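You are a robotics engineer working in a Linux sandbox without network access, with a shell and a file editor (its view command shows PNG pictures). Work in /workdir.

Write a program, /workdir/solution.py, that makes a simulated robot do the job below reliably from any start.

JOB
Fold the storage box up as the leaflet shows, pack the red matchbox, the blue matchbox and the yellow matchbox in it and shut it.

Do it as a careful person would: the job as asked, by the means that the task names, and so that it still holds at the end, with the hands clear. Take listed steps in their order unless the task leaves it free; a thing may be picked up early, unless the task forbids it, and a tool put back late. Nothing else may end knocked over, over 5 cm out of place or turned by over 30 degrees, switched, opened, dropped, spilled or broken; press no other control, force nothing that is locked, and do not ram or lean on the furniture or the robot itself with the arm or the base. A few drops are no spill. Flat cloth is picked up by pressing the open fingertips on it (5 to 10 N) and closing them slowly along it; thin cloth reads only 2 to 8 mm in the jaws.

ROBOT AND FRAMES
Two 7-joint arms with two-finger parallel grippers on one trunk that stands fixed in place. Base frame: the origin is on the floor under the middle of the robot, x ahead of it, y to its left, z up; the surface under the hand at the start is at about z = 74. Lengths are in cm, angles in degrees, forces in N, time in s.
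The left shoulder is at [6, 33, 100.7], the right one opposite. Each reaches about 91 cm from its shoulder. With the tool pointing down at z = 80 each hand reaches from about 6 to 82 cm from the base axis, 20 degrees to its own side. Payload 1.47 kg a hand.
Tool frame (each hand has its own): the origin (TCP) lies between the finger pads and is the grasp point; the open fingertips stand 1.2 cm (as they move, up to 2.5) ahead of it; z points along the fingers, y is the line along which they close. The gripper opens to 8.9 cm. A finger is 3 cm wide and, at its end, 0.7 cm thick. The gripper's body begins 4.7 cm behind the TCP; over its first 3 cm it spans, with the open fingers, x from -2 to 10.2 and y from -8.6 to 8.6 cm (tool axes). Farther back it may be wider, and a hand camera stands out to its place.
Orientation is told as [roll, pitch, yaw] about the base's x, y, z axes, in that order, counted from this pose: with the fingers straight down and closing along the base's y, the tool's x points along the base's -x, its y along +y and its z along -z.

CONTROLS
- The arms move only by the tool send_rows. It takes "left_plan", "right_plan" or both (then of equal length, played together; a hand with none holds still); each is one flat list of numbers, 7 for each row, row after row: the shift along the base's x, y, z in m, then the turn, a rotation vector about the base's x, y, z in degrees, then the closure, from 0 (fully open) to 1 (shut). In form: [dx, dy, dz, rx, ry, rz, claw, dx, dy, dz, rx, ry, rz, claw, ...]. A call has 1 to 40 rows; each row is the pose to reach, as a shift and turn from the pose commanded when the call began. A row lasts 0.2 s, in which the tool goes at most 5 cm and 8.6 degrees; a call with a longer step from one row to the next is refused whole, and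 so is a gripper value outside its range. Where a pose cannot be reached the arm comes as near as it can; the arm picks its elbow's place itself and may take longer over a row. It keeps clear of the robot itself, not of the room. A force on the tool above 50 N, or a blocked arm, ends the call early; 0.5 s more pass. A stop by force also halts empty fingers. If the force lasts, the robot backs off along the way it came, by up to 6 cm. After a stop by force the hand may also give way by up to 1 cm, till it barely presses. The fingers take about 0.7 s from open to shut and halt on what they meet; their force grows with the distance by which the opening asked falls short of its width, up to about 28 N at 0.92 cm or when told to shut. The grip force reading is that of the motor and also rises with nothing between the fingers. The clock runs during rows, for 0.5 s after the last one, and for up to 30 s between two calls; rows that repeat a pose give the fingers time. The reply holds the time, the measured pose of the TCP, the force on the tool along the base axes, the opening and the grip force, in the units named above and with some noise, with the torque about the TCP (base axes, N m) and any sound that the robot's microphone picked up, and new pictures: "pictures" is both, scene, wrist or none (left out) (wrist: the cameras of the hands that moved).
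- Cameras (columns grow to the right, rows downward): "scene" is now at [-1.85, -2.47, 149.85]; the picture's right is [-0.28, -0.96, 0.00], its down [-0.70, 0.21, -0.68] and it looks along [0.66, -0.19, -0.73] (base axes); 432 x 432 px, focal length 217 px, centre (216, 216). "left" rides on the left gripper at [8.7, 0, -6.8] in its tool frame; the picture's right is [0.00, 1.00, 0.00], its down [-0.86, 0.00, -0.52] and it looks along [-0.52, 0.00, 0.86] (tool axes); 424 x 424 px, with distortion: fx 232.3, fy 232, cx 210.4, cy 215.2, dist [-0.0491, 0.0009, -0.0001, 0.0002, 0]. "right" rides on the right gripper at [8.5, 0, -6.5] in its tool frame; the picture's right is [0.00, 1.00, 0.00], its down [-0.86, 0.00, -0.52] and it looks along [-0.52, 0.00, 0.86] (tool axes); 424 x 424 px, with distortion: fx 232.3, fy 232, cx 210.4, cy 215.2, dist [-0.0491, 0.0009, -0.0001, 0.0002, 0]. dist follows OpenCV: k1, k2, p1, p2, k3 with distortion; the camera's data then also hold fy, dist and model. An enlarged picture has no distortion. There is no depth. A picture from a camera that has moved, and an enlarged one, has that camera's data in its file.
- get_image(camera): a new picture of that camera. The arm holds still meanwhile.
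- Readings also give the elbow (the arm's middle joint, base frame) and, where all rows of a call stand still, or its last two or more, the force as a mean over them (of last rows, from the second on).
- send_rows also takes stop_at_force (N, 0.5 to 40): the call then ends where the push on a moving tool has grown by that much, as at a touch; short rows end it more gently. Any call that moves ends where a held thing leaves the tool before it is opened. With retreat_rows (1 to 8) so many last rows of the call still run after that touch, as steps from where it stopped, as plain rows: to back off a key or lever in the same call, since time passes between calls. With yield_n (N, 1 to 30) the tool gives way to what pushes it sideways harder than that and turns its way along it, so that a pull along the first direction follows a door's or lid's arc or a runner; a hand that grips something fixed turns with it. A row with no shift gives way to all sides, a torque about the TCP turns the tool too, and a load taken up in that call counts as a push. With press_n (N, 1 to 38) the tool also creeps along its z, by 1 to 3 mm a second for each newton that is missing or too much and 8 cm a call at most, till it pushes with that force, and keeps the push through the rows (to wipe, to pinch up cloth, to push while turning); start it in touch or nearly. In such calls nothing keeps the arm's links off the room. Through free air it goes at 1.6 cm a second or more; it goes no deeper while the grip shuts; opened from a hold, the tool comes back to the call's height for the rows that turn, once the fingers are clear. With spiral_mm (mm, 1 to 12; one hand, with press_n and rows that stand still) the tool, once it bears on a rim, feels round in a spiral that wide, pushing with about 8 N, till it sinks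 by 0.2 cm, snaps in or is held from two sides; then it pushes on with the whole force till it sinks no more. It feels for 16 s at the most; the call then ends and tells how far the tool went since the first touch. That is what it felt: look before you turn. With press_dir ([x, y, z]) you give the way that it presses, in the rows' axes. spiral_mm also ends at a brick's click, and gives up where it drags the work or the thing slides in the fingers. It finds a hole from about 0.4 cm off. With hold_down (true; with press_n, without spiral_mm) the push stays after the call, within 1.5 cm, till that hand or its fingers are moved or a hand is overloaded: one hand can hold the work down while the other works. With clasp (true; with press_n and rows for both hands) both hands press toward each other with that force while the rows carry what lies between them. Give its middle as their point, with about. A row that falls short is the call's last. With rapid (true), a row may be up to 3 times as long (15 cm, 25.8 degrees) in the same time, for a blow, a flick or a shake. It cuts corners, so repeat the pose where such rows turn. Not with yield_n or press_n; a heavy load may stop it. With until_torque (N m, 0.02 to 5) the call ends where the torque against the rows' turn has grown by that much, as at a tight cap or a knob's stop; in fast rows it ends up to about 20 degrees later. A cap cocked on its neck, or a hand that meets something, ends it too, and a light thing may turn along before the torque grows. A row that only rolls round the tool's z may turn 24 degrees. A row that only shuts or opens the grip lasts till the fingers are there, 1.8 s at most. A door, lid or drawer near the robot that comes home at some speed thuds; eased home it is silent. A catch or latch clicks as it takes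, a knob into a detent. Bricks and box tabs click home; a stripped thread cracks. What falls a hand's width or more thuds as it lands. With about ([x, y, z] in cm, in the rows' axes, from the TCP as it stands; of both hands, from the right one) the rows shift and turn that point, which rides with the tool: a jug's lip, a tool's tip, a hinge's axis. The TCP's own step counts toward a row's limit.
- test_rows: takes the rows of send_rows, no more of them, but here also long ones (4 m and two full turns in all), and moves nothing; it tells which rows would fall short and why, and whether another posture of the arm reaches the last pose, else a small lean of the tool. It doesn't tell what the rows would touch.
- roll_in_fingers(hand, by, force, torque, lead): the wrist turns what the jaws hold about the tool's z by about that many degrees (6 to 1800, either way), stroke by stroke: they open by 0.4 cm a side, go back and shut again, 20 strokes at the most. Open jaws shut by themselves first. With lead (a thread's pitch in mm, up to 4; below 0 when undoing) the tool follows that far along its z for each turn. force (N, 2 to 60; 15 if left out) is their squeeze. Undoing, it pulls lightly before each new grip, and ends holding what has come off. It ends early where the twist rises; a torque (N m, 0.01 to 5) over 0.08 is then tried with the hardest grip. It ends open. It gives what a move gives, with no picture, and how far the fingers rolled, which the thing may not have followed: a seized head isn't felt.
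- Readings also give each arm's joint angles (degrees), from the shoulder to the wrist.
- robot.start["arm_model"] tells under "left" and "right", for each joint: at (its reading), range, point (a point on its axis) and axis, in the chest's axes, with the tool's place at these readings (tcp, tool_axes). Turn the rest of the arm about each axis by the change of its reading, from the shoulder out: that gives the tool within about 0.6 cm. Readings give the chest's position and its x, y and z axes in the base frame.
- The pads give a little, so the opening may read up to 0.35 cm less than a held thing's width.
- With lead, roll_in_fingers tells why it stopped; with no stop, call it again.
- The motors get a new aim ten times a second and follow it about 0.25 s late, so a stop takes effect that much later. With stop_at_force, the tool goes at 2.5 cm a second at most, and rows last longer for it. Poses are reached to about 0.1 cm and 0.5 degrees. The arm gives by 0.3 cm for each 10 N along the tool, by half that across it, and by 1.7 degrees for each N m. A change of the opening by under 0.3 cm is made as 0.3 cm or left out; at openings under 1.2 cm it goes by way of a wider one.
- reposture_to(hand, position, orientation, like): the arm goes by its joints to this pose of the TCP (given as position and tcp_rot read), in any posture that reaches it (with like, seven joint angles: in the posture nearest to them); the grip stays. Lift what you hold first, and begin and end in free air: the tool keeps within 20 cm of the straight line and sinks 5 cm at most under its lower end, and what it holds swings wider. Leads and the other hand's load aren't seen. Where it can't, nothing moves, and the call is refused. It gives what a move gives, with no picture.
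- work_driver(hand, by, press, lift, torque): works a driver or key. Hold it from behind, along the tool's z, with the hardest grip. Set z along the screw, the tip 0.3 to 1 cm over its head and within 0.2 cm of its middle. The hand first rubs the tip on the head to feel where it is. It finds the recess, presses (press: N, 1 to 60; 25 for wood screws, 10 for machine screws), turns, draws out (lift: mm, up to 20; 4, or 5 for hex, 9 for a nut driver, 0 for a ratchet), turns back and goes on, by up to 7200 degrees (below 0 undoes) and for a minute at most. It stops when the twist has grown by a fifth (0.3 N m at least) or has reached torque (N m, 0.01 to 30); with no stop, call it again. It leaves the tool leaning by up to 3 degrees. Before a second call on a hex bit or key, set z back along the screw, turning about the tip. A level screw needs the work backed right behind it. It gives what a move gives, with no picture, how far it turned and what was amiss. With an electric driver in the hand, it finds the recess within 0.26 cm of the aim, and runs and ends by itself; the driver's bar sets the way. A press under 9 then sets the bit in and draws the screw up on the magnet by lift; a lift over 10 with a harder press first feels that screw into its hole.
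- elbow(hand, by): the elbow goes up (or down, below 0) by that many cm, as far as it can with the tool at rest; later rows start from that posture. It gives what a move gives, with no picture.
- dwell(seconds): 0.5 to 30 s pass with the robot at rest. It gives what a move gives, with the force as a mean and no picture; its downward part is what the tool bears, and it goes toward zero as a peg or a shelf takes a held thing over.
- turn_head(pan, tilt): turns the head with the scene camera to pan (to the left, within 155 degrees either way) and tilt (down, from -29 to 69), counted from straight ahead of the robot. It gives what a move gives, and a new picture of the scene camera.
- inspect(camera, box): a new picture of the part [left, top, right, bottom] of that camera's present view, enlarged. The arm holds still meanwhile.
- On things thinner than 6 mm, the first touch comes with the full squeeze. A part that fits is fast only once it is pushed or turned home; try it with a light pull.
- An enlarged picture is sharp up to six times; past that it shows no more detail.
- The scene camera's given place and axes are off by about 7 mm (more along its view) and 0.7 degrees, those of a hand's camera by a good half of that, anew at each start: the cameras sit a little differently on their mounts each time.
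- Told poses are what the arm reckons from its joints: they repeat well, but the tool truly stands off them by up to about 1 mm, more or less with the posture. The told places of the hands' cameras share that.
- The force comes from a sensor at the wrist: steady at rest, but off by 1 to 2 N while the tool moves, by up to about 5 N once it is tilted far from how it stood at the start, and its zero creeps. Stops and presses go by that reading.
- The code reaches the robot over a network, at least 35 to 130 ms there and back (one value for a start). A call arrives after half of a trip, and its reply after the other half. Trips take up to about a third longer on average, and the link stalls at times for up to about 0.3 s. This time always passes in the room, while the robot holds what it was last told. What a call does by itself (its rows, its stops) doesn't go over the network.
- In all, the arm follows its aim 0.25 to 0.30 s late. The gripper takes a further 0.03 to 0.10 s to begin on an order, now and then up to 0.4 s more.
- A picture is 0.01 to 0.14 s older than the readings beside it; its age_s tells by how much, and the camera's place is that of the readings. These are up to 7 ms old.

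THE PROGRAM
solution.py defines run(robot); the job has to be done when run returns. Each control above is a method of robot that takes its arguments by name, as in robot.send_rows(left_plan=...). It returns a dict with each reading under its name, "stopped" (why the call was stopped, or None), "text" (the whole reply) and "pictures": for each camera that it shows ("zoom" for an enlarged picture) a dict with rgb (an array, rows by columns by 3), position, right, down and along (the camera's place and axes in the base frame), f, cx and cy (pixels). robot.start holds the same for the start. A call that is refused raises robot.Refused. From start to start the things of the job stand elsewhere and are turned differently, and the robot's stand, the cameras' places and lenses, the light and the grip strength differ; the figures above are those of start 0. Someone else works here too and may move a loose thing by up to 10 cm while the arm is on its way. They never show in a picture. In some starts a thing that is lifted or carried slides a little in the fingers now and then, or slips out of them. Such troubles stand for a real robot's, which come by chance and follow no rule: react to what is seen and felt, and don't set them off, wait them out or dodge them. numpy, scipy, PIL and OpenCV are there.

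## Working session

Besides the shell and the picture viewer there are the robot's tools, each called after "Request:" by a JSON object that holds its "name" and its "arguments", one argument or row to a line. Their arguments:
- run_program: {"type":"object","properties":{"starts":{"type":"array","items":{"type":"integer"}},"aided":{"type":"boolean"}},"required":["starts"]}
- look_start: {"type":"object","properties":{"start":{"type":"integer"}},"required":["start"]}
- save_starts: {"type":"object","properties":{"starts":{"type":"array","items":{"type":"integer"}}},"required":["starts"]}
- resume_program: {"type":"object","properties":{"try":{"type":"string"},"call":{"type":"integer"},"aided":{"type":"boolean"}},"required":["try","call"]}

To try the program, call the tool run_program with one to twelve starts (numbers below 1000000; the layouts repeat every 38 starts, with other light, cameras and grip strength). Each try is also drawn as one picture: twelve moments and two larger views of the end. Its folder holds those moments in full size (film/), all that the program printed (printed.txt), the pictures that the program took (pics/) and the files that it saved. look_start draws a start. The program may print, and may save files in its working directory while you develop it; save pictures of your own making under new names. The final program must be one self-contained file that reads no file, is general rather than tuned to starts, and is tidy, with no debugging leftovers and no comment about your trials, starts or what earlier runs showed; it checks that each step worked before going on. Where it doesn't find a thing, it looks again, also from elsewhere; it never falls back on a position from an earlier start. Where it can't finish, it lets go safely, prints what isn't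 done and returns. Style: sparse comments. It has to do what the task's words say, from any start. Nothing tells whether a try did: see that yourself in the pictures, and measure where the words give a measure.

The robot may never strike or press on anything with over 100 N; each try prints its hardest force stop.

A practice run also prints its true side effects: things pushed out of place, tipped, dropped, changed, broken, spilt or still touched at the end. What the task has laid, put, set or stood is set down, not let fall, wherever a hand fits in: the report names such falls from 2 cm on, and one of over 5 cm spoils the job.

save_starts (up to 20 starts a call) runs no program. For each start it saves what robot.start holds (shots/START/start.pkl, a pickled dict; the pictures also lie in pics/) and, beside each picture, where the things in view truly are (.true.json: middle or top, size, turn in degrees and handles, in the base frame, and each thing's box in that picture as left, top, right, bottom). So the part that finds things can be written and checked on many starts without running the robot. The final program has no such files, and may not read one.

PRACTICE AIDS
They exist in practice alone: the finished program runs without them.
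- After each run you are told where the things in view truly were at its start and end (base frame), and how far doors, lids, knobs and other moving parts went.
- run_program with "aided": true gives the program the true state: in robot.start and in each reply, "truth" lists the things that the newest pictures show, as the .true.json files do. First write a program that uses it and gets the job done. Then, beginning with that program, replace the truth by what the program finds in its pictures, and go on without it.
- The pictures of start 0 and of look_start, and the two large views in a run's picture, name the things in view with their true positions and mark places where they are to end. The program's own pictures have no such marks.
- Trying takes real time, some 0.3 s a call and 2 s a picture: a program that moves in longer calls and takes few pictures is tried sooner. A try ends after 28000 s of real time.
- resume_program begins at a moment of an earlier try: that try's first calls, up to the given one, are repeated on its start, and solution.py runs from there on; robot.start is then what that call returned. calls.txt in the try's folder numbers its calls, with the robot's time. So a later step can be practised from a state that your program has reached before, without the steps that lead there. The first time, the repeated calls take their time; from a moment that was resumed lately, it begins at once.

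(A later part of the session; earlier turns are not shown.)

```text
truly, at the end (base frame, cm): storage box middle [54.0, -26.3, 74.1], turned -87.0 degrees; red matchbox middle [53.8, -30.6, 75.0], turned 2.0 degrees; storage box inside top [54.4, -26.3, 74.2], turned -87.0 degrees; blue matchbox middle [53.4, -21.6, 75.0], turned -177.0 degrees; yellow matchbox middle [53.6, -25.9, 75.0], turned -176.0 degrees; storage box right wall top middle [54.4, -34.7, 79.5], turned to 89.1 degrees (shut 90.0, open 0.0); storage box left wall top middle [53.6, -17.9, 79.5], turned to 88.5 degrees (shut 90.0, open 0.0); storage box right front ear middle [51.4, -34.8, 76.6], turned to 89.5 degrees (shut 90.0, open 0.0); storage box left front ear middle [50.6, -18.1, 76.6], turned to 89.5 degrees (shut 90.0, open 0.0); storage box right outer wall middle [54.4, -34.9, 76.8], turned to 89.5 degrees (shut 90.0, open 0.0); storage box left outer wall middle [53.6, -17.7, 76.8], turned to 89.5 degrees (shut 90.0, open 0.0); storage box right lid wing middle [54.4, -33.9, 77.3], turned to 92.7 degrees (shut 90.0, open 0.0); storage box right inner wall middle [54.4, -34.4, 76.9], turned to 90.1 degrees (shut 90.0, open 0.0); storage box left lid wing middle [53.6, -18.6, 77.3], turned to 90.7 degrees (shut 90.0, open 0.0); storage box left inner wall middle [53.7, -18.2, 76.9], turned to 90.7 degrees (shut 90.0, open 0.0); storage box right back ear middle [57.4, -34.5, 76.6], turned to 89.5 degrees (shut 90.0, open 0.0)
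truly, parts that move: storage box front wall turns from 90 (shut) to 0 (open) degrees: 0 at the start, 0 to 141.5 on the way, 89.9 at the end; storage box left front ear turns from 90 (shut) to 0 (open) degrees: -0 at the start, -7.6 to 159.9 on the way, 89.5 at the end; storage box left inner wall turns from 90 (shut) to 0 (open) degrees: 0 at the start, 0 to 106.7 on the way, 90.7 at the end; storage box right front ear turns from 90 (shut) to 0 (open) degrees: -0 at the start, -7.6 to 164.8 on the way, 89.5 at the end; storage box left wall top turns from 90 (shut) to 0 (open) degrees: 0 at the start, -0.3 to 100.5 on the way, 88.5 at the end; storage box left outer wall turns from 90 (shut) to 0 (open) degrees: -0 at the start, -1.9 to 90.4 on the way, 89.5 at the end; storage box left back ear turns from 90 (shut) to 0 (open) degrees: 0 at the start, -20.8 to 158.6 on the way, 89.5 at the end; storage box right outer wall turns from 90 (shut) to 0 (open) degrees: -0 at the start, -0 to 90.5 on the way, 89.5 at the end
The box is folded, packed and shut.

start 127: the program ran to its end; ended at 1088 s after 571 calls; force stops 0; side effects: none; picture: runs/095_start127/film.png
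truly, at the start (base frame, cm): storage box middle [56.4, -29.2, 74.1], turned -58.0 degrees; red matchbox middle [80.8, 2.8, 74.8], turned 122.0 degrees; storage box inside top [56.8, -29.0, 74.2], turned -58.0 degrees; blue matchbox middle [65.4, -46.6, 75.0], turned -114.0 degrees; yellow matchbox middle [63.3, -1.7, 74.8], turned -173.0 degrees; storage box front wall middle [49.7, -33.4, 74.1], turned to 0.0 degrees (shut 90.0, open 0.0); storage box right front ear middle [55.5, -42.4, 74.1], turned to -0.0 degrees (shut 90.0, open 0.0); storage box left front ear middle [44.1, -24.4, 74.1], turned to -0.0 degrees (shut 90.0, open 0.0); storage box right outer wall middle [62.5, -38.7, 74.1], turned to -0.0 degrees (shut 90.0, open 0.0); storage box right wall top middle [64.1, -41.2, 74.1], turned to -0.0 degrees (shut 90.0, open 0.0); storage box left outer wall middle [50.4, -19.6, 74.1], turned to -0.0 degrees (shut 90.0, open 0.0); storage box right inner wall middle [65.6, -43.6, 74.1], turned to -0.0 degrees (shut 90.0, open 0.0); storage box left wall top middle [48.8, -17.1, 74.1], turned to 0.0 degrees (shut 90.0, open 0.0); storage box back wall middle [63.3, -24.9, 74.1], turned to -0.0 degrees (shut 90.0, open 0.0); storage box right back ear middle [68.8, -34.0, 74.1], turned to 0.0 degrees (shut 90.0, open 0.0); storage box left inner wall middle [47.3, -14.7, 74.1], turned to 0.0 degrees (shut 90.0, open 0.0)
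truly, at the end (base frame, cm): red matchbox middle [49.7, -32.9, 75.0], turned -171.0 degrees; storage box right wall top middle [50.4, -36.3, 79.5], turned to 88.7 degrees (shut 90.0, open 0.0); storage box left wall top middle [47.7, -19.8, 79.5], turned to 87.8 degrees (shut 90.0, open 0.0); storage box right outer wall middle [50.5, -36.6, 76.8], turned to 89.5 degrees (shut 90.0, open 0.0); storage box right lid wing middle [50.3, -35.7, 77.3], turned to 90.4 degrees (shut 90.0, open 0.0); storage box left outer wall middle [47.7, -19.6, 76.8], turned to 89.5 degrees (shut 90.0, open 0.0); storage box left inner wall middle [47.7, -20.1, 76.9], turned to 91.4 degrees (shut 90.0, open 0.0); storage box lid middle [49.1, -28.1, 79.3], turned to 91.5 degrees (shut 90.0, open 0.0); storage box front wall middle [43.8, -29.0, 76.8], turned to 89.7 degrees (shut 90.0, open 0.0); short paste brush middle [64.4, 6.5, 83.6], turned -90.0 degrees; storage box back wall middle [54.3, -27.2, 76.8], turned to 90.8 degrees (shut 90.0, open 0.0); yellow little drawer middle [56.0, 15.5, 79.2], turned 0.0 degrees; glue pot middle [63.5, 6.5, 77.3], turned -90.0 degrees; red little drawer middle [69.5, 15.0, 79.2], turned -86.0 degrees; orange round tray middle [44.6, -86.6, 75.2], turned -168.0 degrees; green round tray middle [55.4, -86.6, 75.2], turned 174.0 degrees
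truly, parts that move: storage box front wall turns from 90 (shut) to 0 (open) degrees: 0 at the start, 0 to 139.4 on the way, 89.7 at the end; storage box right front ear turns from 90 (shut) to 0 (open) degrees: -0 at the start, -3.8 to 157.3 on the way, 89.5 at the end; storage box left front ear turns from 90 (shut) to 0 (open) degrees: -0 at the start, -3.8 to 166.7 on the way, 89.5 at the end; storage box right outer wall turns from 90 (shut) to 0 (open) degrees: -0 at the start, -0 to 90.4 on the way, 89.5 at the end; storage box right wall top turns from 90 (shut) to 0 (open) degrees: -0 at the start, -0 to 103.7 on the way, 88.7 at the end; storage box left outer wall turns from 90 (shut) to 0 (open) degrees: -0 at the start, -0 to 90.4 on the way, 89.5 at the end; storage box right inner wall turns from 90 (shut) to 0 (open) degrees: -0 at the start, -0 to 94.3 on the way, 90.5 at the end; storage box left wall top turns from 90 (shut) to 0 (open) degrees: 0 at the start, -0.4 to 102 on the way, 87.8 at the end
The box is folded, packed and shut.

start 130: the program ran to its end; ended at 1076 s after 552 calls; force stops 0; side effects: none; picture: runs/095_start130/film.png
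truly, at the start (base frame, cm): storage box middle [54.5, -29.5, 74.1], turned -71.0 degrees; red matchbox middle [71.3, -9.4, 74.8], turned -105.0 degrees; storage box inside top [54.9, -29.3, 74.2], turned -71.0 degrees; blue matchbox middle [76.7, -43.2, 74.8], turned 99.0 degrees; yellow matchbox middle [71.4, -0.6, 74.8], turned -178.0 degrees; short paste brush middle [64.4, 1.5, 83.6], turned -90.0 degrees; yellow little drawer middle [56.0, 10.5, 79.2], turned 0.0 degrees; glue pot middle [63.5, 1.5, 77.3], turned -90.0 degrees; red little drawer middle [69.5, 10.0, 79.2], turned -86.0 degrees; storage box left inner wall middle [48.9, -13.3, 74.1], turned to 0.0 degrees (shut 90.0, open 0.0); storage box front wall middle [47.0, -32.1, 74.1], turned to 0.0 degrees (shut 90.0, open 0.0); storage box left wall top middle [49.8, -16.0, 74.1], turned to 0.0 degrees (shut 90.0, open 0.0); storage box left front ear middle [43.5, -22.0, 74.1], turned to -0.0 degrees (shut 90.0, open 0.0); storage box left back ear middle [58.4, -16.8, 74.1], turned to 0.0 degrees (shut 90.0, open 0.0); storage box right front ear middle [50.6, -42.2, 74.1], turned to -0.0 degrees (shut 90.0, open 0.0); storage box left outer wall middle [50.8, -18.8, 74.1], turned to -0.0 degrees (shut 90.0, open 0.0)
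truly, at the end (base frame, cm): storage box middle [50.0, -28.0, 74.1], turned -81.0 degrees; red matchbox middle [50.3, -32.9, 75.0], turned -169.0 degrees; storage box inside top [50.4, -28.0, 74.2], turned -81.0 degrees; blue matchbox middle [48.9, -23.5, 75.0], turned -174.0 degrees; yellow matchbox middle [49.5, -28.3, 75.0], turned -170.0 degrees; storage box right wall top middle [51.3, -36.3, 79.5], turned to 87.8 degrees (shut 90.0, open 0.0); storage box left wall top middle [48.8, -19.8, 79.5], turned to 88.4 degrees (shut 90.0, open 0.0); storage box right outer wall middle [51.3, -36.5, 76.8], turned to 89.5 degrees (shut 90.0, open 0.0); storage box left front ear middle [45.8, -20.2, 76.7], turned to 89.5 degrees (shut 90.0, open 0.0); storage box right lid wing middle [51.2, -35.8, 77.3], turned to 88.7 degrees (shut 90.0, open 0.0); storage box left outer wall middle [48.7, -19.5, 76.8], turned to 89.5 degrees (shut 90.0, open 0.0); storage box left lid wing middle [48.8, -20.4, 77.3], turned to 91.1 degrees (shut 90.0, open 0.0); storage box left inner wall middle [48.8, -20.0, 76.9], turned to 90.8 degrees (shut 90.0, open 0.0); storage box right back ear middle [54.3, -35.9, 76.6], turned to 89.5 degrees (shut 90.0, open 0.0); storage box left back ear middle [51.7, -19.3, 76.6], turned to 89.5 degrees (shut 90.0, open 0.0); short paste brush middle [64.4, 1.5, 83.6], turned -90.0 degrees
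truly, parts that move: storage box left inner wall turns from 90 (shut) to 0 (open) degrees: 0 at the start, 0 to 105.7 on the way, 90.8 at the end; storage box front wall turns from 90 (shut) to 0 (open) degrees: 0 at the start, 0 to 139.8 on the way, 89.7 at the end; storage box left wall top turns from 90 (shut) to 0 (open) degrees: 0 at the start, -0.3 to 102.7 on the way, 88.4 at the end; storage box left front ear turns from 90 (shut) to 0 (open) degrees: -0 at the start, -4.3 to 162.4 on the way, 89.5 at the end; storage box left back ear turns from 90 (shut) to 0 (open) degrees: 0 at the start, -4.2 to 165 on the way, 89.5 at the end; storage box right front ear turns from 90 (shut) to 0 (open) degrees: -0 at the start, -4.3 to 164.8 on the way, 89.5 at the end; storage box left outer wall turns from 90 (shut) to 0 (open) degrees: -0 at the start, -0.1 to 90.5 on the way, 89.5 at the end; storage box right outer wall turns from 90 (shut) to 0 (open) degrees: -0 at the start, -0 to 90.4 on the way, 89.5 at the end
The box is folded, packed and shut.

start 131: the program ran to its end; ended at 1049 s after 538 calls; force stops 0; side effects: none; picture: runs/095_start131/film.png
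truly, at the start (base frame, cm): storage box middle [51.3, -27.1, 74.1], turned -94.0 degrees; red matchbox middle [65.9, -8.2, 74.8], turned 27.0 degrees; storage box inside top [51.7, -27.1, 74.2], turned -94.0 degrees; blue matchbox middle [73.3, -48.7, 74.8], turned 26.0 degrees; yellow matchbox middle [73.6, -10.4, 74.8], turned -79.0 degrees; short paste brush middle [64.4, 1.5, 83.6], turned -90.0 degrees; yellow little drawer middle [56.0, 10.5, 79.2], turned 0.0 degrees; glue pot middle [63.5, 1.5, 77.3], turned -90.0 degrees; storage box left inner wall middle [52.4, -10.0, 74.1], turned to 0.0 degrees (shut 90.0, open 0.0); red little drawer middle [69.5, 10.0, 79.2], turned -86.0 degrees; storage box left wall top middle [52.2, -12.9, 74.1], turned to 0.0 degrees (shut 90.0, open 0.0); storage box right front ear middle [42.7, -37.2, 74.1], turned to -0.0 degrees (shut 90.0, open 0.0); storage box right inner wall middle [50.2, -44.1, 74.1], turned to 0.0 degrees (shut 90.0, open 0.0); storage box right wall top middle [50.4, -41.3, 74.1], turned to 0.0 degrees (shut 90.0, open 0.0); storage box left outer wall middle [52.0, -15.8, 74.1], turned to -0.0 degrees (shut 90.0, open 0.0); storage box right outer wall middle [50.6, -38.3, 74.1], turned to -0.0 degrees (shut 90.0, open 0.0)
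truly, at the end (base frame, cm): storage box middle [48.4, -28.2, 74.1], turned -82.0 degrees; red matchbox middle [48.7, -33.3, 75.0], turned 9.0 degrees; storage box inside top [48.8, -28.1, 74.2], turned -82.0 degrees; blue matchbox middle [47.3, -23.2, 75.0], turned 8.0 degrees; yellow matchbox middle [48.0, -28.2, 75.0], turned 8.0 degrees; storage box right wall top middle [49.7, -36.5, 79.5], turned to 87.9 degrees (shut 90.0, open 0.0); storage box left wall top middle [47.2, -19.9, 79.5], turned to 89.1 degrees (shut 90.0, open 0.0); storage box left front ear middle [44.2, -20.3, 76.6], turned to 89.5 degrees (shut 90.0, open 0.0); storage box right outer wall middle [49.7, -36.7, 76.8], turned to 89.5 degrees (shut 90.0, open 0.0); storage box left outer wall middle [47.2, -19.7, 76.8], turned to 89.5 degrees (shut 90.0, open 0.0); storage box left lid wing middle [47.3, -20.5, 77.3], turned to 89.4 degrees (shut 90.0, open 0.0); storage box right lid wing middle [49.5, -35.8, 77.3], turned to 91.8 degrees (shut 90.0, open 0.0); storage box left inner wall middle [47.3, -20.2, 76.9], turned to 90.1 degrees (shut 90.0, open 0.0); storage box right back ear middle [52.6, -36.0, 76.6], turned to 89.5 degrees (shut 90.0, open 0.0); storage box left back ear middle [50.2, -19.5, 76.6], turned to 89.5 degrees (shut 90.0, open 0.0); yellow little drawer middle [56.0, 10.5, 79.2], turned 0.0 degrees
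truly, parts that move: storage box left inner wall turns from 90 (shut) to 0 (open) degrees: 0 at the start, 0 to 98.2 on the way, 90.1 at the end; storage box left wall top turns from 90 (shut) to 0 (open) degrees: 0 at the start, -0.3 to 102.6 on the way, 89.1 at the end; storage box right front ear turns from 90 (shut) to 0 (open) degrees: -0 at the start, -3 to 162.7 on the way, 89.5 at the end; storage box right inner wall turns from 90 (shut) to 0 (open) degrees: 0 at the start, -0.1 to 96.5 on the way, 91.6 at the end; storage box right wall top turns from 90 (shut) to 0 (open) degrees: 0 at the start, 0 to 103.6 on the way, 87.9 at the end; storage box left outer wall turns from 90 (shut) to 0 (open) degrees: -0 at the start, -0.1 to 90.5 on the way, 89.5 at the end; storage box right outer wall turns from 90 (shut) to 0 (open) degrees: -0 at the start, -0 to 90.4 on the way, 89.5 at the end; storage box right back ear turns from 90 (shut) to 0 (open) degrees: 0 at the start, -3.5 to 158.7 on the way, 89.5 at the end
The box is folded, packed and shut.

start 132: the program ran to its end; ended at 1209 s after 629 calls; force stops 0; side effects: none; picture: runs/095_start132/film.png
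truly, at the start (base frame, cm): storage box middle [48.8, -35.5, 74.1], turned -51.0 degrees; red matchbox middle [59.7, -11.9, 74.8], turned 52.0 degrees; storage box inside top [49.2, -35.3, 74.2], turned -51.0 degrees; blue matchbox middle [64.7, -58.2, 74.8], turned -95.0 degrees; yellow matchbox middle [66.4, -4.7, 74.8], turned -8.0 degrees; short paste brush middle [59.4, -3.5, 83.6], turned -90.0 degrees; yellow little drawer middle [51.0, 5.5, 79.2], turned 0.0 degrees; storage box right front ear middle [49.4, -48.8, 74.1], turned to -0.0 degrees (shut 90.0, open 0.0); storage box front wall middle [42.6, -40.6, 74.1], turned to 0.0 degrees (shut 90.0, open 0.0); storage box right outer wall middle [56.0, -44.3, 74.1], turned to -0.0 degrees (shut 90.0, open 0.0); glue pot middle [58.5, -3.5, 77.3], turned -90.0 degrees; storage box right wall top middle [57.8, -46.6, 74.1], turned to 0.0 degrees (shut 90.0, open 0.0); storage box right inner wall middle [59.6, -48.8, 74.1], turned to 0.0 degrees (shut 90.0, open 0.0); storage box left front ear middle [36.0, -32.2, 74.1], turned to -0.0 degrees (shut 90.0, open 0.0); red little drawer middle [64.5, 5.0, 79.2], turned -86.0 degrees; storage box right back ear middle [61.7, -38.9, 74.1], turned to 0.0 degrees (shut 90.0, open 0.0)
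truly, at the end (base frame, cm): storage box middle [43.6, -31.1, 74.1], turned -81.0 degrees; red matchbox middle [44.1, -36.0, 75.0], turned 9.0 degrees; storage box inside top [44.0, -31.0, 74.2], turned -81.0 degrees; yellow matchbox middle [43.2, -31.2, 75.0], turned 9.0 degrees; storage box right wall top middle [45.0, -39.4, 79.5], turned to 88.6 degrees (shut 90.0, open 0.0); storage box left wall top middle [42.3, -22.8, 79.5], turned to 88.2 degrees (shut 90.0, open 0.0); storage box right outer wall middle [45.0, -39.6, 76.8], turned to 89.5 degrees (shut 90.0, open 0.0); storage box left front ear middle [39.3, -23.3, 76.7], turned to 89.5 degrees (shut 90.0, open 0.0); storage box right lid wing middle [44.9, -38.8, 77.3], turned to 89.9 degrees (shut 90.0, open 0.0); storage box right inner wall middle [45.0, -39.1, 76.9], turned to 90.6 degrees (shut 90.0, open 0.0); storage box left outer wall middle [42.3, -22.6, 76.8], turned to 89.5 degrees (shut 90.0, open 0.0); storage box left lid wing middle [42.4, -23.5, 77.3], turned to 89.8 degrees (shut 90.0, open 0.0); storage box left inner wall middle [42.3, -23.1, 76.9], turned to 91.0 degrees (shut 90.0, open 0.0); storage box right back ear middle [47.9, -38.9, 76.6], turned to 89.5 degrees (shut 90.0, open 0.0); storage box left back ear middle [45.2, -22.4, 76.6], turned to 89.5 degrees (shut 90.0, open 0.0); yellow little drawer middle [51.0, 5.5, 79.2], turned 0.0 degrees
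truly, parts that move: storage box right front ear turns from 90 (shut) to 0 (open) degrees: -0 at the start, -8.1 to 161.9 on the way, 89.5 at the end; storage box front wall turns from 90 (shut) to 0 (open) degrees: 0 at the start, 0 to 141.7 on the way, 89.7 at the end; storage box right outer wall turns from 90 (shut) to 0 (open) degrees: -0 at the start, -0 to 90.4 on the way, 89.5 at the end; storage box right wall top turns from 90 (shut) to 0 (open) degrees: 0 at the start, -0.1 to 103.5 on the way, 88.6 at the end; storage box right inner wall turns from 90 (shut) to 0 (open) degrees: 0 at the start, -0.1 to 94.5 on the way, 90.6 at the end; storage box left front ear turns from 90 (shut) to 0 (open) degrees: -0 at the start, -8.1 to 163.2 on the way, 89.5 at the end; storage box right back ear turns from 90 (shut) to 0 (open) degrees: 0 at the start, -4.4 to 161.3 on the way, 89.5 at the end; storage box back wall turns from 90 (shut) to 0 (open) degrees: -0 at the start, -0 to 90.8 on the way, 90.8 at the end
The box is folded, packed and shut.

start 133: the program ran to its end; ended at 1072 s after 546 calls; force stops 0; side effects: none; picture: runs/095_start133/film.png
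truly, at the start (base frame, cm): storage box middle [51.3, -32.8, 74.1], turned -65.0 degrees; red matchbox middle [55.1, -9.1, 74.8], turned 20.0 degrees; storage box inside top [51.7, -32.6, 74.2], turned -65.0 degrees; blue matchbox middle [71.5, -51.5, 74.8], turned 136.0 degrees; yellow matchbox middle [68.5, -8.4, 74.8], turned 147.0 degrees; short paste brush middle [59.4, 1.5, 83.6], turned -90.0 degrees; storage box right front ear middle [48.7, -45.8, 74.1], turned to -0.0 degrees (shut 90.0, open 0.0); yellow little drawer middle [51.0, 10.5, 79.2], turned 0.0 degrees; storage box front wall middle [44.0, -36.2, 74.1], turned to 0.0 degrees (shut 90.0, open 0.0); glue pot middle [58.5, 1.5, 77.3], turned -90.0 degrees; storage box right outer wall middle [56.1, -43.0, 74.1], turned to -0.0 degrees (shut 90.0, open 0.0); storage box right wall top middle [57.3, -45.7, 74.1], turned to 0.0 degrees (shut 90.0, open 0.0); red little drawer middle [64.5, 10.0, 79.2], turned -86.0 degrees; storage box right inner wall middle [58.5, -48.3, 74.1], turned to 0.0 degrees (shut 90.0, open 0.0); storage box left inner wall middle [44.1, -17.3, 74.1], turned to 0.0 degrees (shut 90.0, open 0.0); storage box left front ear middle [39.6, -26.5, 74.1], turned to -0.0 degrees (shut 90.0, open 0.0)
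truly, at the end (base frame, cm): storage box middle [45.0, -29.8, 74.1], turned -80.0 degrees; red matchbox middle [45.7, -35.0, 75.0], turned 12.0 degrees; storage box inside top [45.4, -29.8, 74.2], turned -80.0 degrees; blue matchbox middle [43.7, -25.0, 75.0], turned -172.0 degrees; yellow matchbox middle [44.8, -30.0, 75.0], turned -170.0 degrees; storage box right wall top middle [46.4, -38.1, 79.5], turned to 87.3 degrees (shut 90.0, open 0.0); storage box left wall top middle [43.6, -21.6, 79.5], turned to 88.6 degrees (shut 90.0, open 0.0); storage box right outer wall middle [46.5, -38.3, 76.8], turned to 89.5 degrees (shut 90.0, open 0.0); storage box left front ear middle [40.6, -22.1, 76.7], turned to 89.5 degrees (shut 90.0, open 0.0); storage box left outer wall middle [43.5, -21.4, 76.8], turned to 89.5 degrees (shut 90.0, open 0.0); storage box right lid wing middle [46.3, -37.5, 77.3], turned to 90.4 degrees (shut 90.0, open 0.0); storage box right inner wall middle [46.4, -37.8, 76.9], turned to 92.0 degrees (shut 90.0, open 0.0); storage box left lid wing middle [43.6, -22.2, 77.3], turned to 90.1 degrees (shut 90.0, open 0.0); storage box left inner wall middle [43.6, -21.9, 76.9], turned to 90.6 degrees (shut 90.0, open 0.0); storage box right back ear middle [49.4, -37.6, 76.6], turned to 89.5 degrees (shut 90.0, open 0.0); storage box left back ear middle [46.5, -21.1, 76.6], turned to 89.5 degrees (shut 90.0, open 0.0)
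truly, parts that move: storage box right front ear turns from 90 (shut) to 0 (open) degrees: -0 at the start, -11.8 to 162.2 on the way, 89.5 at the end; storage box front wall turns from 90 (shut) to 0 (open) degrees: 0 at the start, 0 to 143.6 on the way, 89.7 at the end; storage box right outer wall turns from 90 (shut) to 0 (open) degrees: -0 at the start, -0 to 90.5 on the way, 89.5 at the end; storage box right wall top turns from 90 (shut) to 0 (open) degrees: 0 at the start, 0 to 103.6 on the way, 87.3 at the end; storage box right inner wall turns from 90 (shut) to 0 (open) degrees: 0 at the start, 0 to 98.5 on the way, 92 at the end; storage box left inner wall turns from 90 (shut) to 0 (open) degrees: 0 at the start, 0 to 105.5 on the way, 90.6 at the end; storage box left front ear turns from 90 (shut) to 0 (open) degrees: -0 at the start, -11.8 to 161.1 on the way, 89.5 at the end; storage box right back ear turns from 90 (shut) to 0 (open) degrees: 0 at the start, -4.2 to 159.7 on the way, 89.5 at the end
The box is folded, packed and shut.

start 167: the program ran to its end; ended at 1070 s after 546 calls; force stops 0; side effects: none; picture: runs/095_start167/film.png
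truly, at the start (base frame, cm): storage box middle [32.5, -21.2, 74.1], turned -96.0 degrees; red matchbox middle [55.6, -9.5, 74.8], turned -41.0 degrees; storage box inside top [32.9, -21.2, 74.2], turned -96.0 degrees; blue matchbox middle [41.8, -44.5, 74.8], turned 148.0 degrees; yellow matchbox middle [52.9, -0.7, 74.8], turned -157.0 degrees; short paste brush middle [44.4, 1.5, 83.6], turned -90.0 degrees; glue pot middle [43.5, 1.5, 77.3], turned -90.0 degrees; red little drawer middle [49.5, 10.0, 79.2], turned -86.0 degrees; storage box left back ear middle [41.5, -11.4, 74.1], turned to 0.0 degrees (shut 90.0, open 0.0); storage box left lid wing middle [49.6, -13.2, 74.1], turned to 0.0 degrees (shut 90.0, open 0.0); yellow little drawer middle [36.0, 10.5, 79.2], turned 0.0 degrees; storage box left inner wall middle [34.4, -4.2, 74.1], turned to 0.0 degrees (shut 90.0, open 0.0); storage box left wall top middle [34.1, -7.0, 74.1], turned to 0.0 degrees (shut 90.0, open 0.0); storage box left outer wall middle [33.7, -9.9, 74.1], turned to -0.0 degrees (shut 90.0, open 0.0); storage box back wall middle [40.5, -22.1, 74.1], turned to -0.0 degrees (shut 90.0, open 0.0); storage box lid middle [48.4, -22.9, 74.1], turned to -0.0 degrees (shut 90.0, open 0.0)
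truly, at the end (base frame, cm): storage box middle [35.9, -33.1, 74.1], turned -74.0 degrees; red matchbox middle [37.0, -38.0, 75.0], turned 17.0 degrees; storage box inside top [36.3, -33.0, 74.2], turned -74.0 degrees; yellow matchbox middle [35.7, -33.2, 75.0], turned -163.0 degrees; storage box right wall top middle [38.3, -41.2, 79.5], turned to 88.5 degrees (shut 90.0, open 0.0); storage box left wall top middle [33.6, -25.1, 79.5], turned to 88.7 degrees (shut 90.0, open 0.0); storage box left front ear middle [30.7, -25.9, 76.7], turned to 89.5 degrees (shut 90.0, open 0.0); storage box right outer wall middle [38.3, -41.4, 76.8], turned to 89.5 degrees (shut 90.0, open 0.0); storage box left outer wall middle [33.5, -24.9, 76.8], turned to 89.5 degrees (shut 90.0, open 0.0); storage box right lid wing middle [38.1, -40.6, 77.3], turned to 89.9 degrees (shut 90.0, open 0.0); storage box left lid wing middle [33.7, -25.7, 77.3], turned to 88.9 degrees (shut 90.0, open 0.0); storage box left inner wall middle [33.7, -25.4, 76.9], turned to 90.6 degrees (shut 90.0, open 0.0); storage box right back ear middle [41.1, -40.3, 76.6], turned to 89.5 degrees (shut 90.0, open 0.0); storage box left back ear middle [36.5, -24.3, 76.6], turned to 89.5 degrees (shut 90.0, open 0.0); short paste brush middle [44.4, 1.5, 83.6], turned -90.0 degrees; storage box lid middle [36.0, -33.1, 79.3], turned to 91.5 degrees (shut 90.0, open 0.0)
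truly, parts that move: storage box left back ear turns from 90 (shut) to 0 (open) degrees: 0 at the start, -4.2 to 160.2 on the way, 89.5 at the end; storage box left lid wing turns from 90 (shut) to 0 (open) degrees: 0 at the start, -3.2 to 149.5 on the way, 88.9 at the end; storage box left inner wall turns from 90 (shut) to 0 (open) degrees: 0 at the start, 0 to 93.2 on the way, 90.6 at the end; storage box left wall top turns from 90 (shut) to 0 (open) degrees: 0 at the start, -0.3 to 103 on the way, 88.7 at the end; storage box left outer wall turns from 90 (shut) to 0 (open) degrees: -0 at the start, -0.2 to 90.5 on the way, 89.5 at the end; storage box back wall turns from 90 (shut) to 0 (open) degrees: -0 at the start, -0 to 90.8 on the way, 90.8 at the end; storage box lid turns from 90 (shut) to 0 (open) degrees: -0 at the start, -3.2 to 91.5 on the way, 91.5 at the end; storage box right back ear turns from 90 (shut) to 0 (open) degrees: 0 at the start, -4 to 163.2 on the way, 89.5 at the end
The box is folded, packed and shut.
```

```bash
cd /workdir; ls runs | tail -20; cat runs/095_start124/printed.txt | tail -40; wc -l runs/095_start124/calls.txt; cat src/e_pack.py
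```

```text
093_start119
093_start120
093_start122
093_start128
093_start129
093_start139
093_start188
094_start118
095_start121
095_start123
095_start124
095_start125
095_start126
095_start127
095_start130
095_start131
095_start132
095_start133
095_start156
095_start167
Letting go because the blue matchbox could not be gripped.
Letting go because the blue matchbox could not be gripped.
Not done: pack the blue matchbox, pack the red matchbox, pack the yellow matchbox, fold the right wing, fold the tuck, fold the left wing, shut the lid.
735 runs/095_start124/calls.txt


class Packing(Bench):
    def reaches(self, *path):
        return 'short' not in self.robot.test_rows(**self.arms.plan('right', path))['text']

    def standing(self):
        return self.angles.get('back', 0) > 60

    def grips(self, colour, narrow=False):
        """Upright grips that keep the hand over the mat and clear of the other matchboxes and of the box."""
        (x, y, along), box, found = self.matchboxes[colour], self.box, []
        for quarter in range(-4, 5):
            yaw, size = wrap(along, 180) + 90 * quarter, MATCHBOX[1 - quarter % 2]
            q = vec(x, y, TABLE + 0.4, 0, 0, yaw, size + 2)
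            if not -14 < yaw < 260 or narrow and quarter % 2 or stretch(q) > REACH:
                continue
            elbow = 5.3 + 0.37 * q[6]
            hand, fingers = ([q[:3] + tool_axes(q) @ (a, s * b, 0) for a, b in points for s in (1, -1)] for points in (
                ((10.9, 2.2), (1.5, elbow), (-1.5, elbow), (-5.5, 2.5)), [(a, q[6] / 2 + 1.0) for a in (-1.6, 0, 1.6)]))
            if any(p[1] > self.mat.left + 2 or p[0] > self.mat.back + 4 for p in hand):
                continue
            if self.standing() and any(abs(box.local(p)[0]) < 14 and abs(box.local(p)[1]) < 8 for p in hand + fingers):
                continue
            if all(gap_to(m, p) > 0.3 for c, m in self.matchboxes.items() if c != colour for p in fingers):
                found.append((abs(yaw - (0 if narrow else 70)) + 60 * (quarter % 2) + 6 * max(bearing(q) + 8 - yaw, 0), q))
        return [q for _, q in sorted(found, key=lambda f: f[0])]

    def slide(self, colour, q, way):
        """Draws a matchbox the given way under the fingertips, which touch it at q."""
        arms = self.arms
        way = way * min(1, 9 / norm(way))
        self.travel(shifted(q, (*0.6 * way[:2], 7)), 24 if self.standing() else 14)
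        arms.go('right', raised(q, 3))
        force = 3 + max(float(arms.force('right')[2]), 0)  # the sensor of a tilted hand reads a force in free air
        if arms.go('right', raised(q, -0.8), step=0.2, stop_at_force=1.5):
            arms.by('right', press_n=force, press_dir=[0, 0, -1], wait=2)
            arms.by('right', way * 1.08, step=0.6, press_n=force, press_dir=[0, 0, -1])
            self.matchboxes[colour][:2] += way[:2]
        arms.by('right', (0, 0, 2))
        arms.by('right', -7 * tool_axes(q)[:, 2])

    def draw_out(self, colour):
        """Slides a matchbox toward open ground, the hand leaning away from the box or from the mat's borders."""
        mat, box = self.mat, self.box
        start = vec(*self.matchboxes[colour][:2], TABLE + MATCHBOX[2])
        p = box.local(start)
        if self.standing() and abs(p[0]) < 24 and abs(p[1]) < 16:
            return self.slide(colour, touching(box.pose(p, 24 * p[:2] / norm(p[:2]))), box.way(9 if p[0] > -9 else -9, 0, 0))
        goal = vec(min(start[0], mat.back - 6), min(start[1], mat.left - 5.5), start[2])
        while stretch(vec(*goal, 0, 0, 0, 0)) > REACH - 2.5 or norm(goal - start) < 3:
            goal[0] -= 0.5
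        if start[0] > mat.back + 6.5 and start[1] > mat.left - 4:  # straight out of the gap between the leaflets
            goal[:2] = mat.back, mat.left + 1.5
            way = np.clip(np.degrees(np.arctan2(*(start - goal)[1::-1])) + 8, 0, 30)
            postures = [(*-lean * heading(way)[:2], 180 + way) for lean in (38, 45, 52)]
        elif start[0] > mat.back - 5.5 or start[1] < mat.left - 15:
            postures = [(*-30 * heading(yaw)[:2], yaw) for yaw in (60, 45, 30)]
        else:
            postures = [(-lean, -40 + lean / 4, 180) for lean in (0, 8, 16, 24, 30)]
        postures += [(-lean, -lean, 225) for lean in (30, 34, 38)]
        poses = [touching(vec(*start, *posture, 0)) for posture in postures]
        self.slide(colour, next((q for q in poses if stretch(q) < REACH), min(poses, key=stretch)), goal - start)

    def take(self, colour, narrow=False):
        """Grips the matchbox where it is seen last thing; returns its size between the fingers."""
        arms = self.arms
        for attempt in range(12):
            grips = [q for q in self.grips(colour, narrow) if self.reaches(raised(q, 7), q)]
            if grips:
                q, before = grips[0], self.matchboxes[colour]
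                if narrow:
                    q = vec(*q[:2], TABLE + 1.0, -LEAN * cos(q[5]), -LEAN * sin(q[5]), *q[5:])
                self.make_way(q)
                self.travel(raised(q, 5), 24 if attempt else 16)
                seen = self.spot(self.view(), colour, before, 4)
                change = self.matchboxes[colour] - before
                if seen and norm(change[:2]) < 1.2 and abs(wrap(change[2], 180)) < 12:
                    q += (*change[:2], 0, 0, 0, wrap(change[2], 180), 0)
                    if self.close_on(q):
                        return q[6] - 2
            else:
                self.locate(colour)
                if not any(self.reaches(raised(q, 7), q) for q in self.grips(colour, narrow)):
                    self.draw_out(colour)
            self.locate(colour)
        raise Trouble('the %s matchbox could not be gripped' % colour)

    def close_on(self, q):
        arms, size = self.arms, q[6] - 2
        arms.go('right', raised(q, 2.2))
        if not arms.go('right', q, step=0.5, stop_at_force=6):
            arms.by('right', width=size - 0.6, wait=4)
            if self.holds(size):
                return True
            arms.by('right', width=size + 2, wait=2)
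        arms.by('right', (0, 0, 5))
        return False

    def holds(self, size):
        return size - 0.45 < self.arms.width('right') < size + 0.35

    def carry(self, colour, size, *path):
        """Tells whether the matchbox came along; if not, looks where it lies."""
        arms = self.arms
        for q in (raised(arms.pose['right'], 2.4), *path):
            arms.go('right', q, step=3, until_lost=True)
            if not self.holds(size):
                self.matchboxes[colour][:2] = arms.pose['right'][:2]
                arms.by('right', width=size + 0.5, wait=2)
                arms.by('right', (0, 0, 8))
                self.locate(colour)
                return False
        return True

    def set_down(self, q, size, room):
        arms = self.arms
        arms.go('right', raised(q, -0.6), step=0.25, stop_at_force=3)
        arms.by('right', width=size + room, wait=3)

    def park(self, colour, place):
        arms = self.arms
        for _ in range(4):
            size = self.take(colour)
            q = arms.pose['right']
            yaw = min((a for a in range(0, 181, 90) if (a % 180 == 0) == (size < 4.5)), key=lambda a: abs(a - q[5]))
            goal = vec(*place, q[2], 0, 0, yaw, q[6])
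            side = vec(q[0], min(q[1], self.mat.left - 14), q[2] + 2.4, *q[3:])
            if self.carry(colour, size, side, raised(goal, 2.4)):
                self.set_down(goal, size, 2)
                arms.by('right', (0, 0, 5))
                if not self.spot(self.view(), colour, place, 4):
                    self.locate(colour)
                return
        raise Trouble('the %s matchbox keeps slipping' % colour)

    def slot(self):
        """X, Y and the height of a free place in the box; failing that, the top of a matchbox."""
        def room(x):
            rim = [self.box.at(x + a, -0.4 + b, 0) for a in (-2.5, 0, 2.5) for b in (-2.7, -1.3, 0, 1.3, 2.7)]
            return min([gap_to(self.matchboxes[c], p) for c in self.packed for p in rim] + [1])

        x = next((x for x in (-4.6, 4.6) if room(x) > 0.3), max(np.arange(-4.6, 4.7, 0.1), key=room))
        if room(x) > -0.25:
            return x, -0.4, 0
        x, y, _ = min((self.box.local(vec(*self.matchboxes[c][:2], 0)) for c in self.packed), key=lambda p: abs(p[1]))
        return np.clip(x, -4.6, 4.6), np.clip(y, -1.5, 0.3), MATCHBOX[2]

    def put_in(self, colour):
        arms, box = self.arms, self.box
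        self.rest(1, 0)
        size = self.take(colour, True)
        q, (x, y, z) = arms.pose['right'], self.slot()
        s = np.sign(box.local(q[:3])[0])
        goal = box.pose((x, y, z + q[2] - TABLE + THICK + abs(x) / 25), (-1.3 * x, -LEAN), 0, q[6])
        beside = box.pose((19 * s, -2, 3.4), (0, -LEAN), 0, q[6])
        if self.carry(colour, size, beside, shifted(beside, box.way(-5 * s, 0, 4.4)), shifted(goal, box.way(0, -0.8, 6.6 - z)),
                      shifted(goal, box.way(0, -0.3, 2.2))):
            self.set_down(goal, size, 0.5)
            arms.by('right', box.way(0, -1, 8), step=2)
            self.matchboxes[colour] = vec(*goal[:2], box.turned)

    def pack(self, colour):
        """Puts the matchbox in, till it is seen inside and clear of where the wings and the tuck go down."""
        for _ in range(7):
            x, y, along = self.matchboxes[colour]
            p, skew = self.box.local(vec(x, y, TABLE + THICK + MATCHBOX[2])), along - self.box.turned
            half = abs(vec((sin(skew), cos(skew)), (cos(skew), sin(skew)))) @ MATCHBOX[:2] / 2
            way = np.clip(p[:2], half - (7.3, 4.6), (7.3, 9) - half) - p[:2]
            if abs(p[0]) > 8 or abs(p[1]) > HALF:
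                self.put_in(colour)
            elif way.any():
                q = self.box.pose((p[0], min(p[1], 0.6), p[2] + 0.2), (-p[0], -LEAN))
                self.slide(colour, q, self.box.way(*(way + 0.5 * np.sign(way)), 0))
            else:
                self.packed.append(colour)
                return
            view = self.look()
            for c in self.packed:
                self.spot(view, c, self.box.origin, 6)
            if not self.spot(view, colour, self.matchboxes[colour], 8):
                self.locate(colour)
        raise Trouble('the %s matchbox did not come to lie in the box' % colour)


class Job(Folding, Packing):
    def work_place(self):
        """Where both hands reach the box and the left one stays clear of the things beside the mat."""
        mat = self.mat
        turned = np.clip(5 + 0.48 * (47 - mat.edge), 5, 15)
        x = max(mat.edge + 6.2 + 8.6 * sin(turned), 36.5)
        return Frame(x, min(-26 - 0.38 * (54 - x), mat.left - 21), turned)

    def clear_mat(self):
        """Sets the matchboxes aside on the right, those last that have to be slid out first."""
        x, y, _ = self.work_place().origin
        for sliding in (False, True):
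            colours = sorted(set(COLOURS) - set(self.parked), key=lambda c: self.matchboxes[c][1])
            if sliding and colours:
                self.bring(Frame(max(self.mat.edge + 8.5, 34), self.mat.left - 24, 0), 2, 8)
            for colour in colours:
                if sliding or self.grips(colour):
                    self.park(colour, (x + 12 - 8 * len(self.parked), y - 37))
                    self.parked.append(colour)

    def attempt(self, step):
        """Tells whether the step ran through; if not, both hands let go."""
        try:
            step()
            return True
        except (Trouble, self.robot.Refused) as trouble:
            print('Letting go because %s.' % trouble)
        for hand in HAND.values():
            try:
                self.arms.draw_back(hand)
            except (Trouble, self.robot.Refused) as trouble:
                print('Not clear yet because %s.' % trouble)
        return False

    def persist(self, step):
        """Gives a step that fails a second go, after a new look at the box."""
        self.arms.clicks = 0
        return self.attempt(step) or (self.mat is None or self.attempt(self.look)) and self.attempt(step)

    def fold(self, step, expected, slack):
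        """Repeats the step till the folds are seen to stand within slack degrees of what is expected."""
        for _ in range(3):
            self.move_box()
            self.attempt(step)
            self.look(expected)
            if all(self.angles[name] > angle - slack for name, angle in expected.items()):
                return
        raise Trouble('the fold does not stay')

    def raise_front(self):
        """The front wall is raised from below, where it overhangs the table's edge."""
        mat = self.mat
        self.bring(Frame(mat.edge + np.interp(mat.edge, (22, 36), (8.3, 6.5)), max(mat.left - 16, -23.5), 0), 0.5, 4)
        self.front_wall()

    def move_box(self):
        """Takes the box by its front wall, where that stands free, to the work place."""
        if self.angles.get('front', 0) < 74 or self.angles.get('lid', 0) > 10:
            return
        goal = self.work_place()
        for _ in range(4):
            if norm(self.box.origin - goal.origin) < 2 and abs(self.box.turned - goal.turned) < 3.5:
                return
            self.attempt(partial(self.carry_box, goal))
            self.look()
        raise Trouble('the box could not be moved')

    def lock(self, s):
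        """Repeats the roll till both tabs have clicked; a wall that isn't locked may stand or spring out again."""
        def assume(**parts):
            self.angles.update({HAND[s] + ' ' + part.replace('_', ' '): angle for part, angle in parts.items()})

        for _ in range(3):
            if not self.clicked():
                self.move_box()
                self.attempt(partial(self.inner_wall, s))
            assume(outer=90, top=90, inner=90, front_ear=90, back_ear=90)
            if self.clicked():
                return self.look()
            if not self.attempt(self.look):
                assume(outer=46, top=58, inner=38)
                self.look()
        raise Trouble('the tabs do not go into their slots')

    def steps(self):
        def fold(name, step, s, angle, slack):
            return 'fold the ' + name, lambda: self.fold(lambda: step(*s), {name: angle}, slack)

        return [('find the things', self.survey), ('set the matchboxes aside', self.clear_mat),
                fold('front', self.raise_front, (), 86, 12), fold('back', self.back_wall, (), 82, 12),
                *[fold(HAND[s] + ' back ear', self.back_ear, (s,), 85, 16) for s in (-1, 1)],
                *[fold(HAND[s] + ' front ear', self.front_ear, (s,), 86, 16) for s in (-1, 1)],
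                *[fold(HAND[s] + ' outer', self.outer_wall, (s,), 47, 18) for s in (1, -1)],
                *[('lock the %s wall' % HAND[s], partial(self.lock, s)) for s in (-1, 1)],
                *[('pack the %s matchbox' % colour, partial(self.pack, colour)) for colour in COLOURS],
                fold('right wing', self.wing, (1,), 92, 8), fold('tuck', self.tuck, (), 62, 12), fold('left wing', self.wing, (-1,), 92, 8),
                ('shut the lid', partial(self.fold, self.shut, {'lid': 96, 'tuck': 82}, 7))]


def run(robot):
    job = Job(robot)
    steps = job.steps()
    for k, (_, step) in enumerate(steps):
        if not job.persist(step):
            print('Not done: %s.' % ', '.join(name for name, _ in steps[k:]))
            return
    print('The box is folded, packed and shut.')
```

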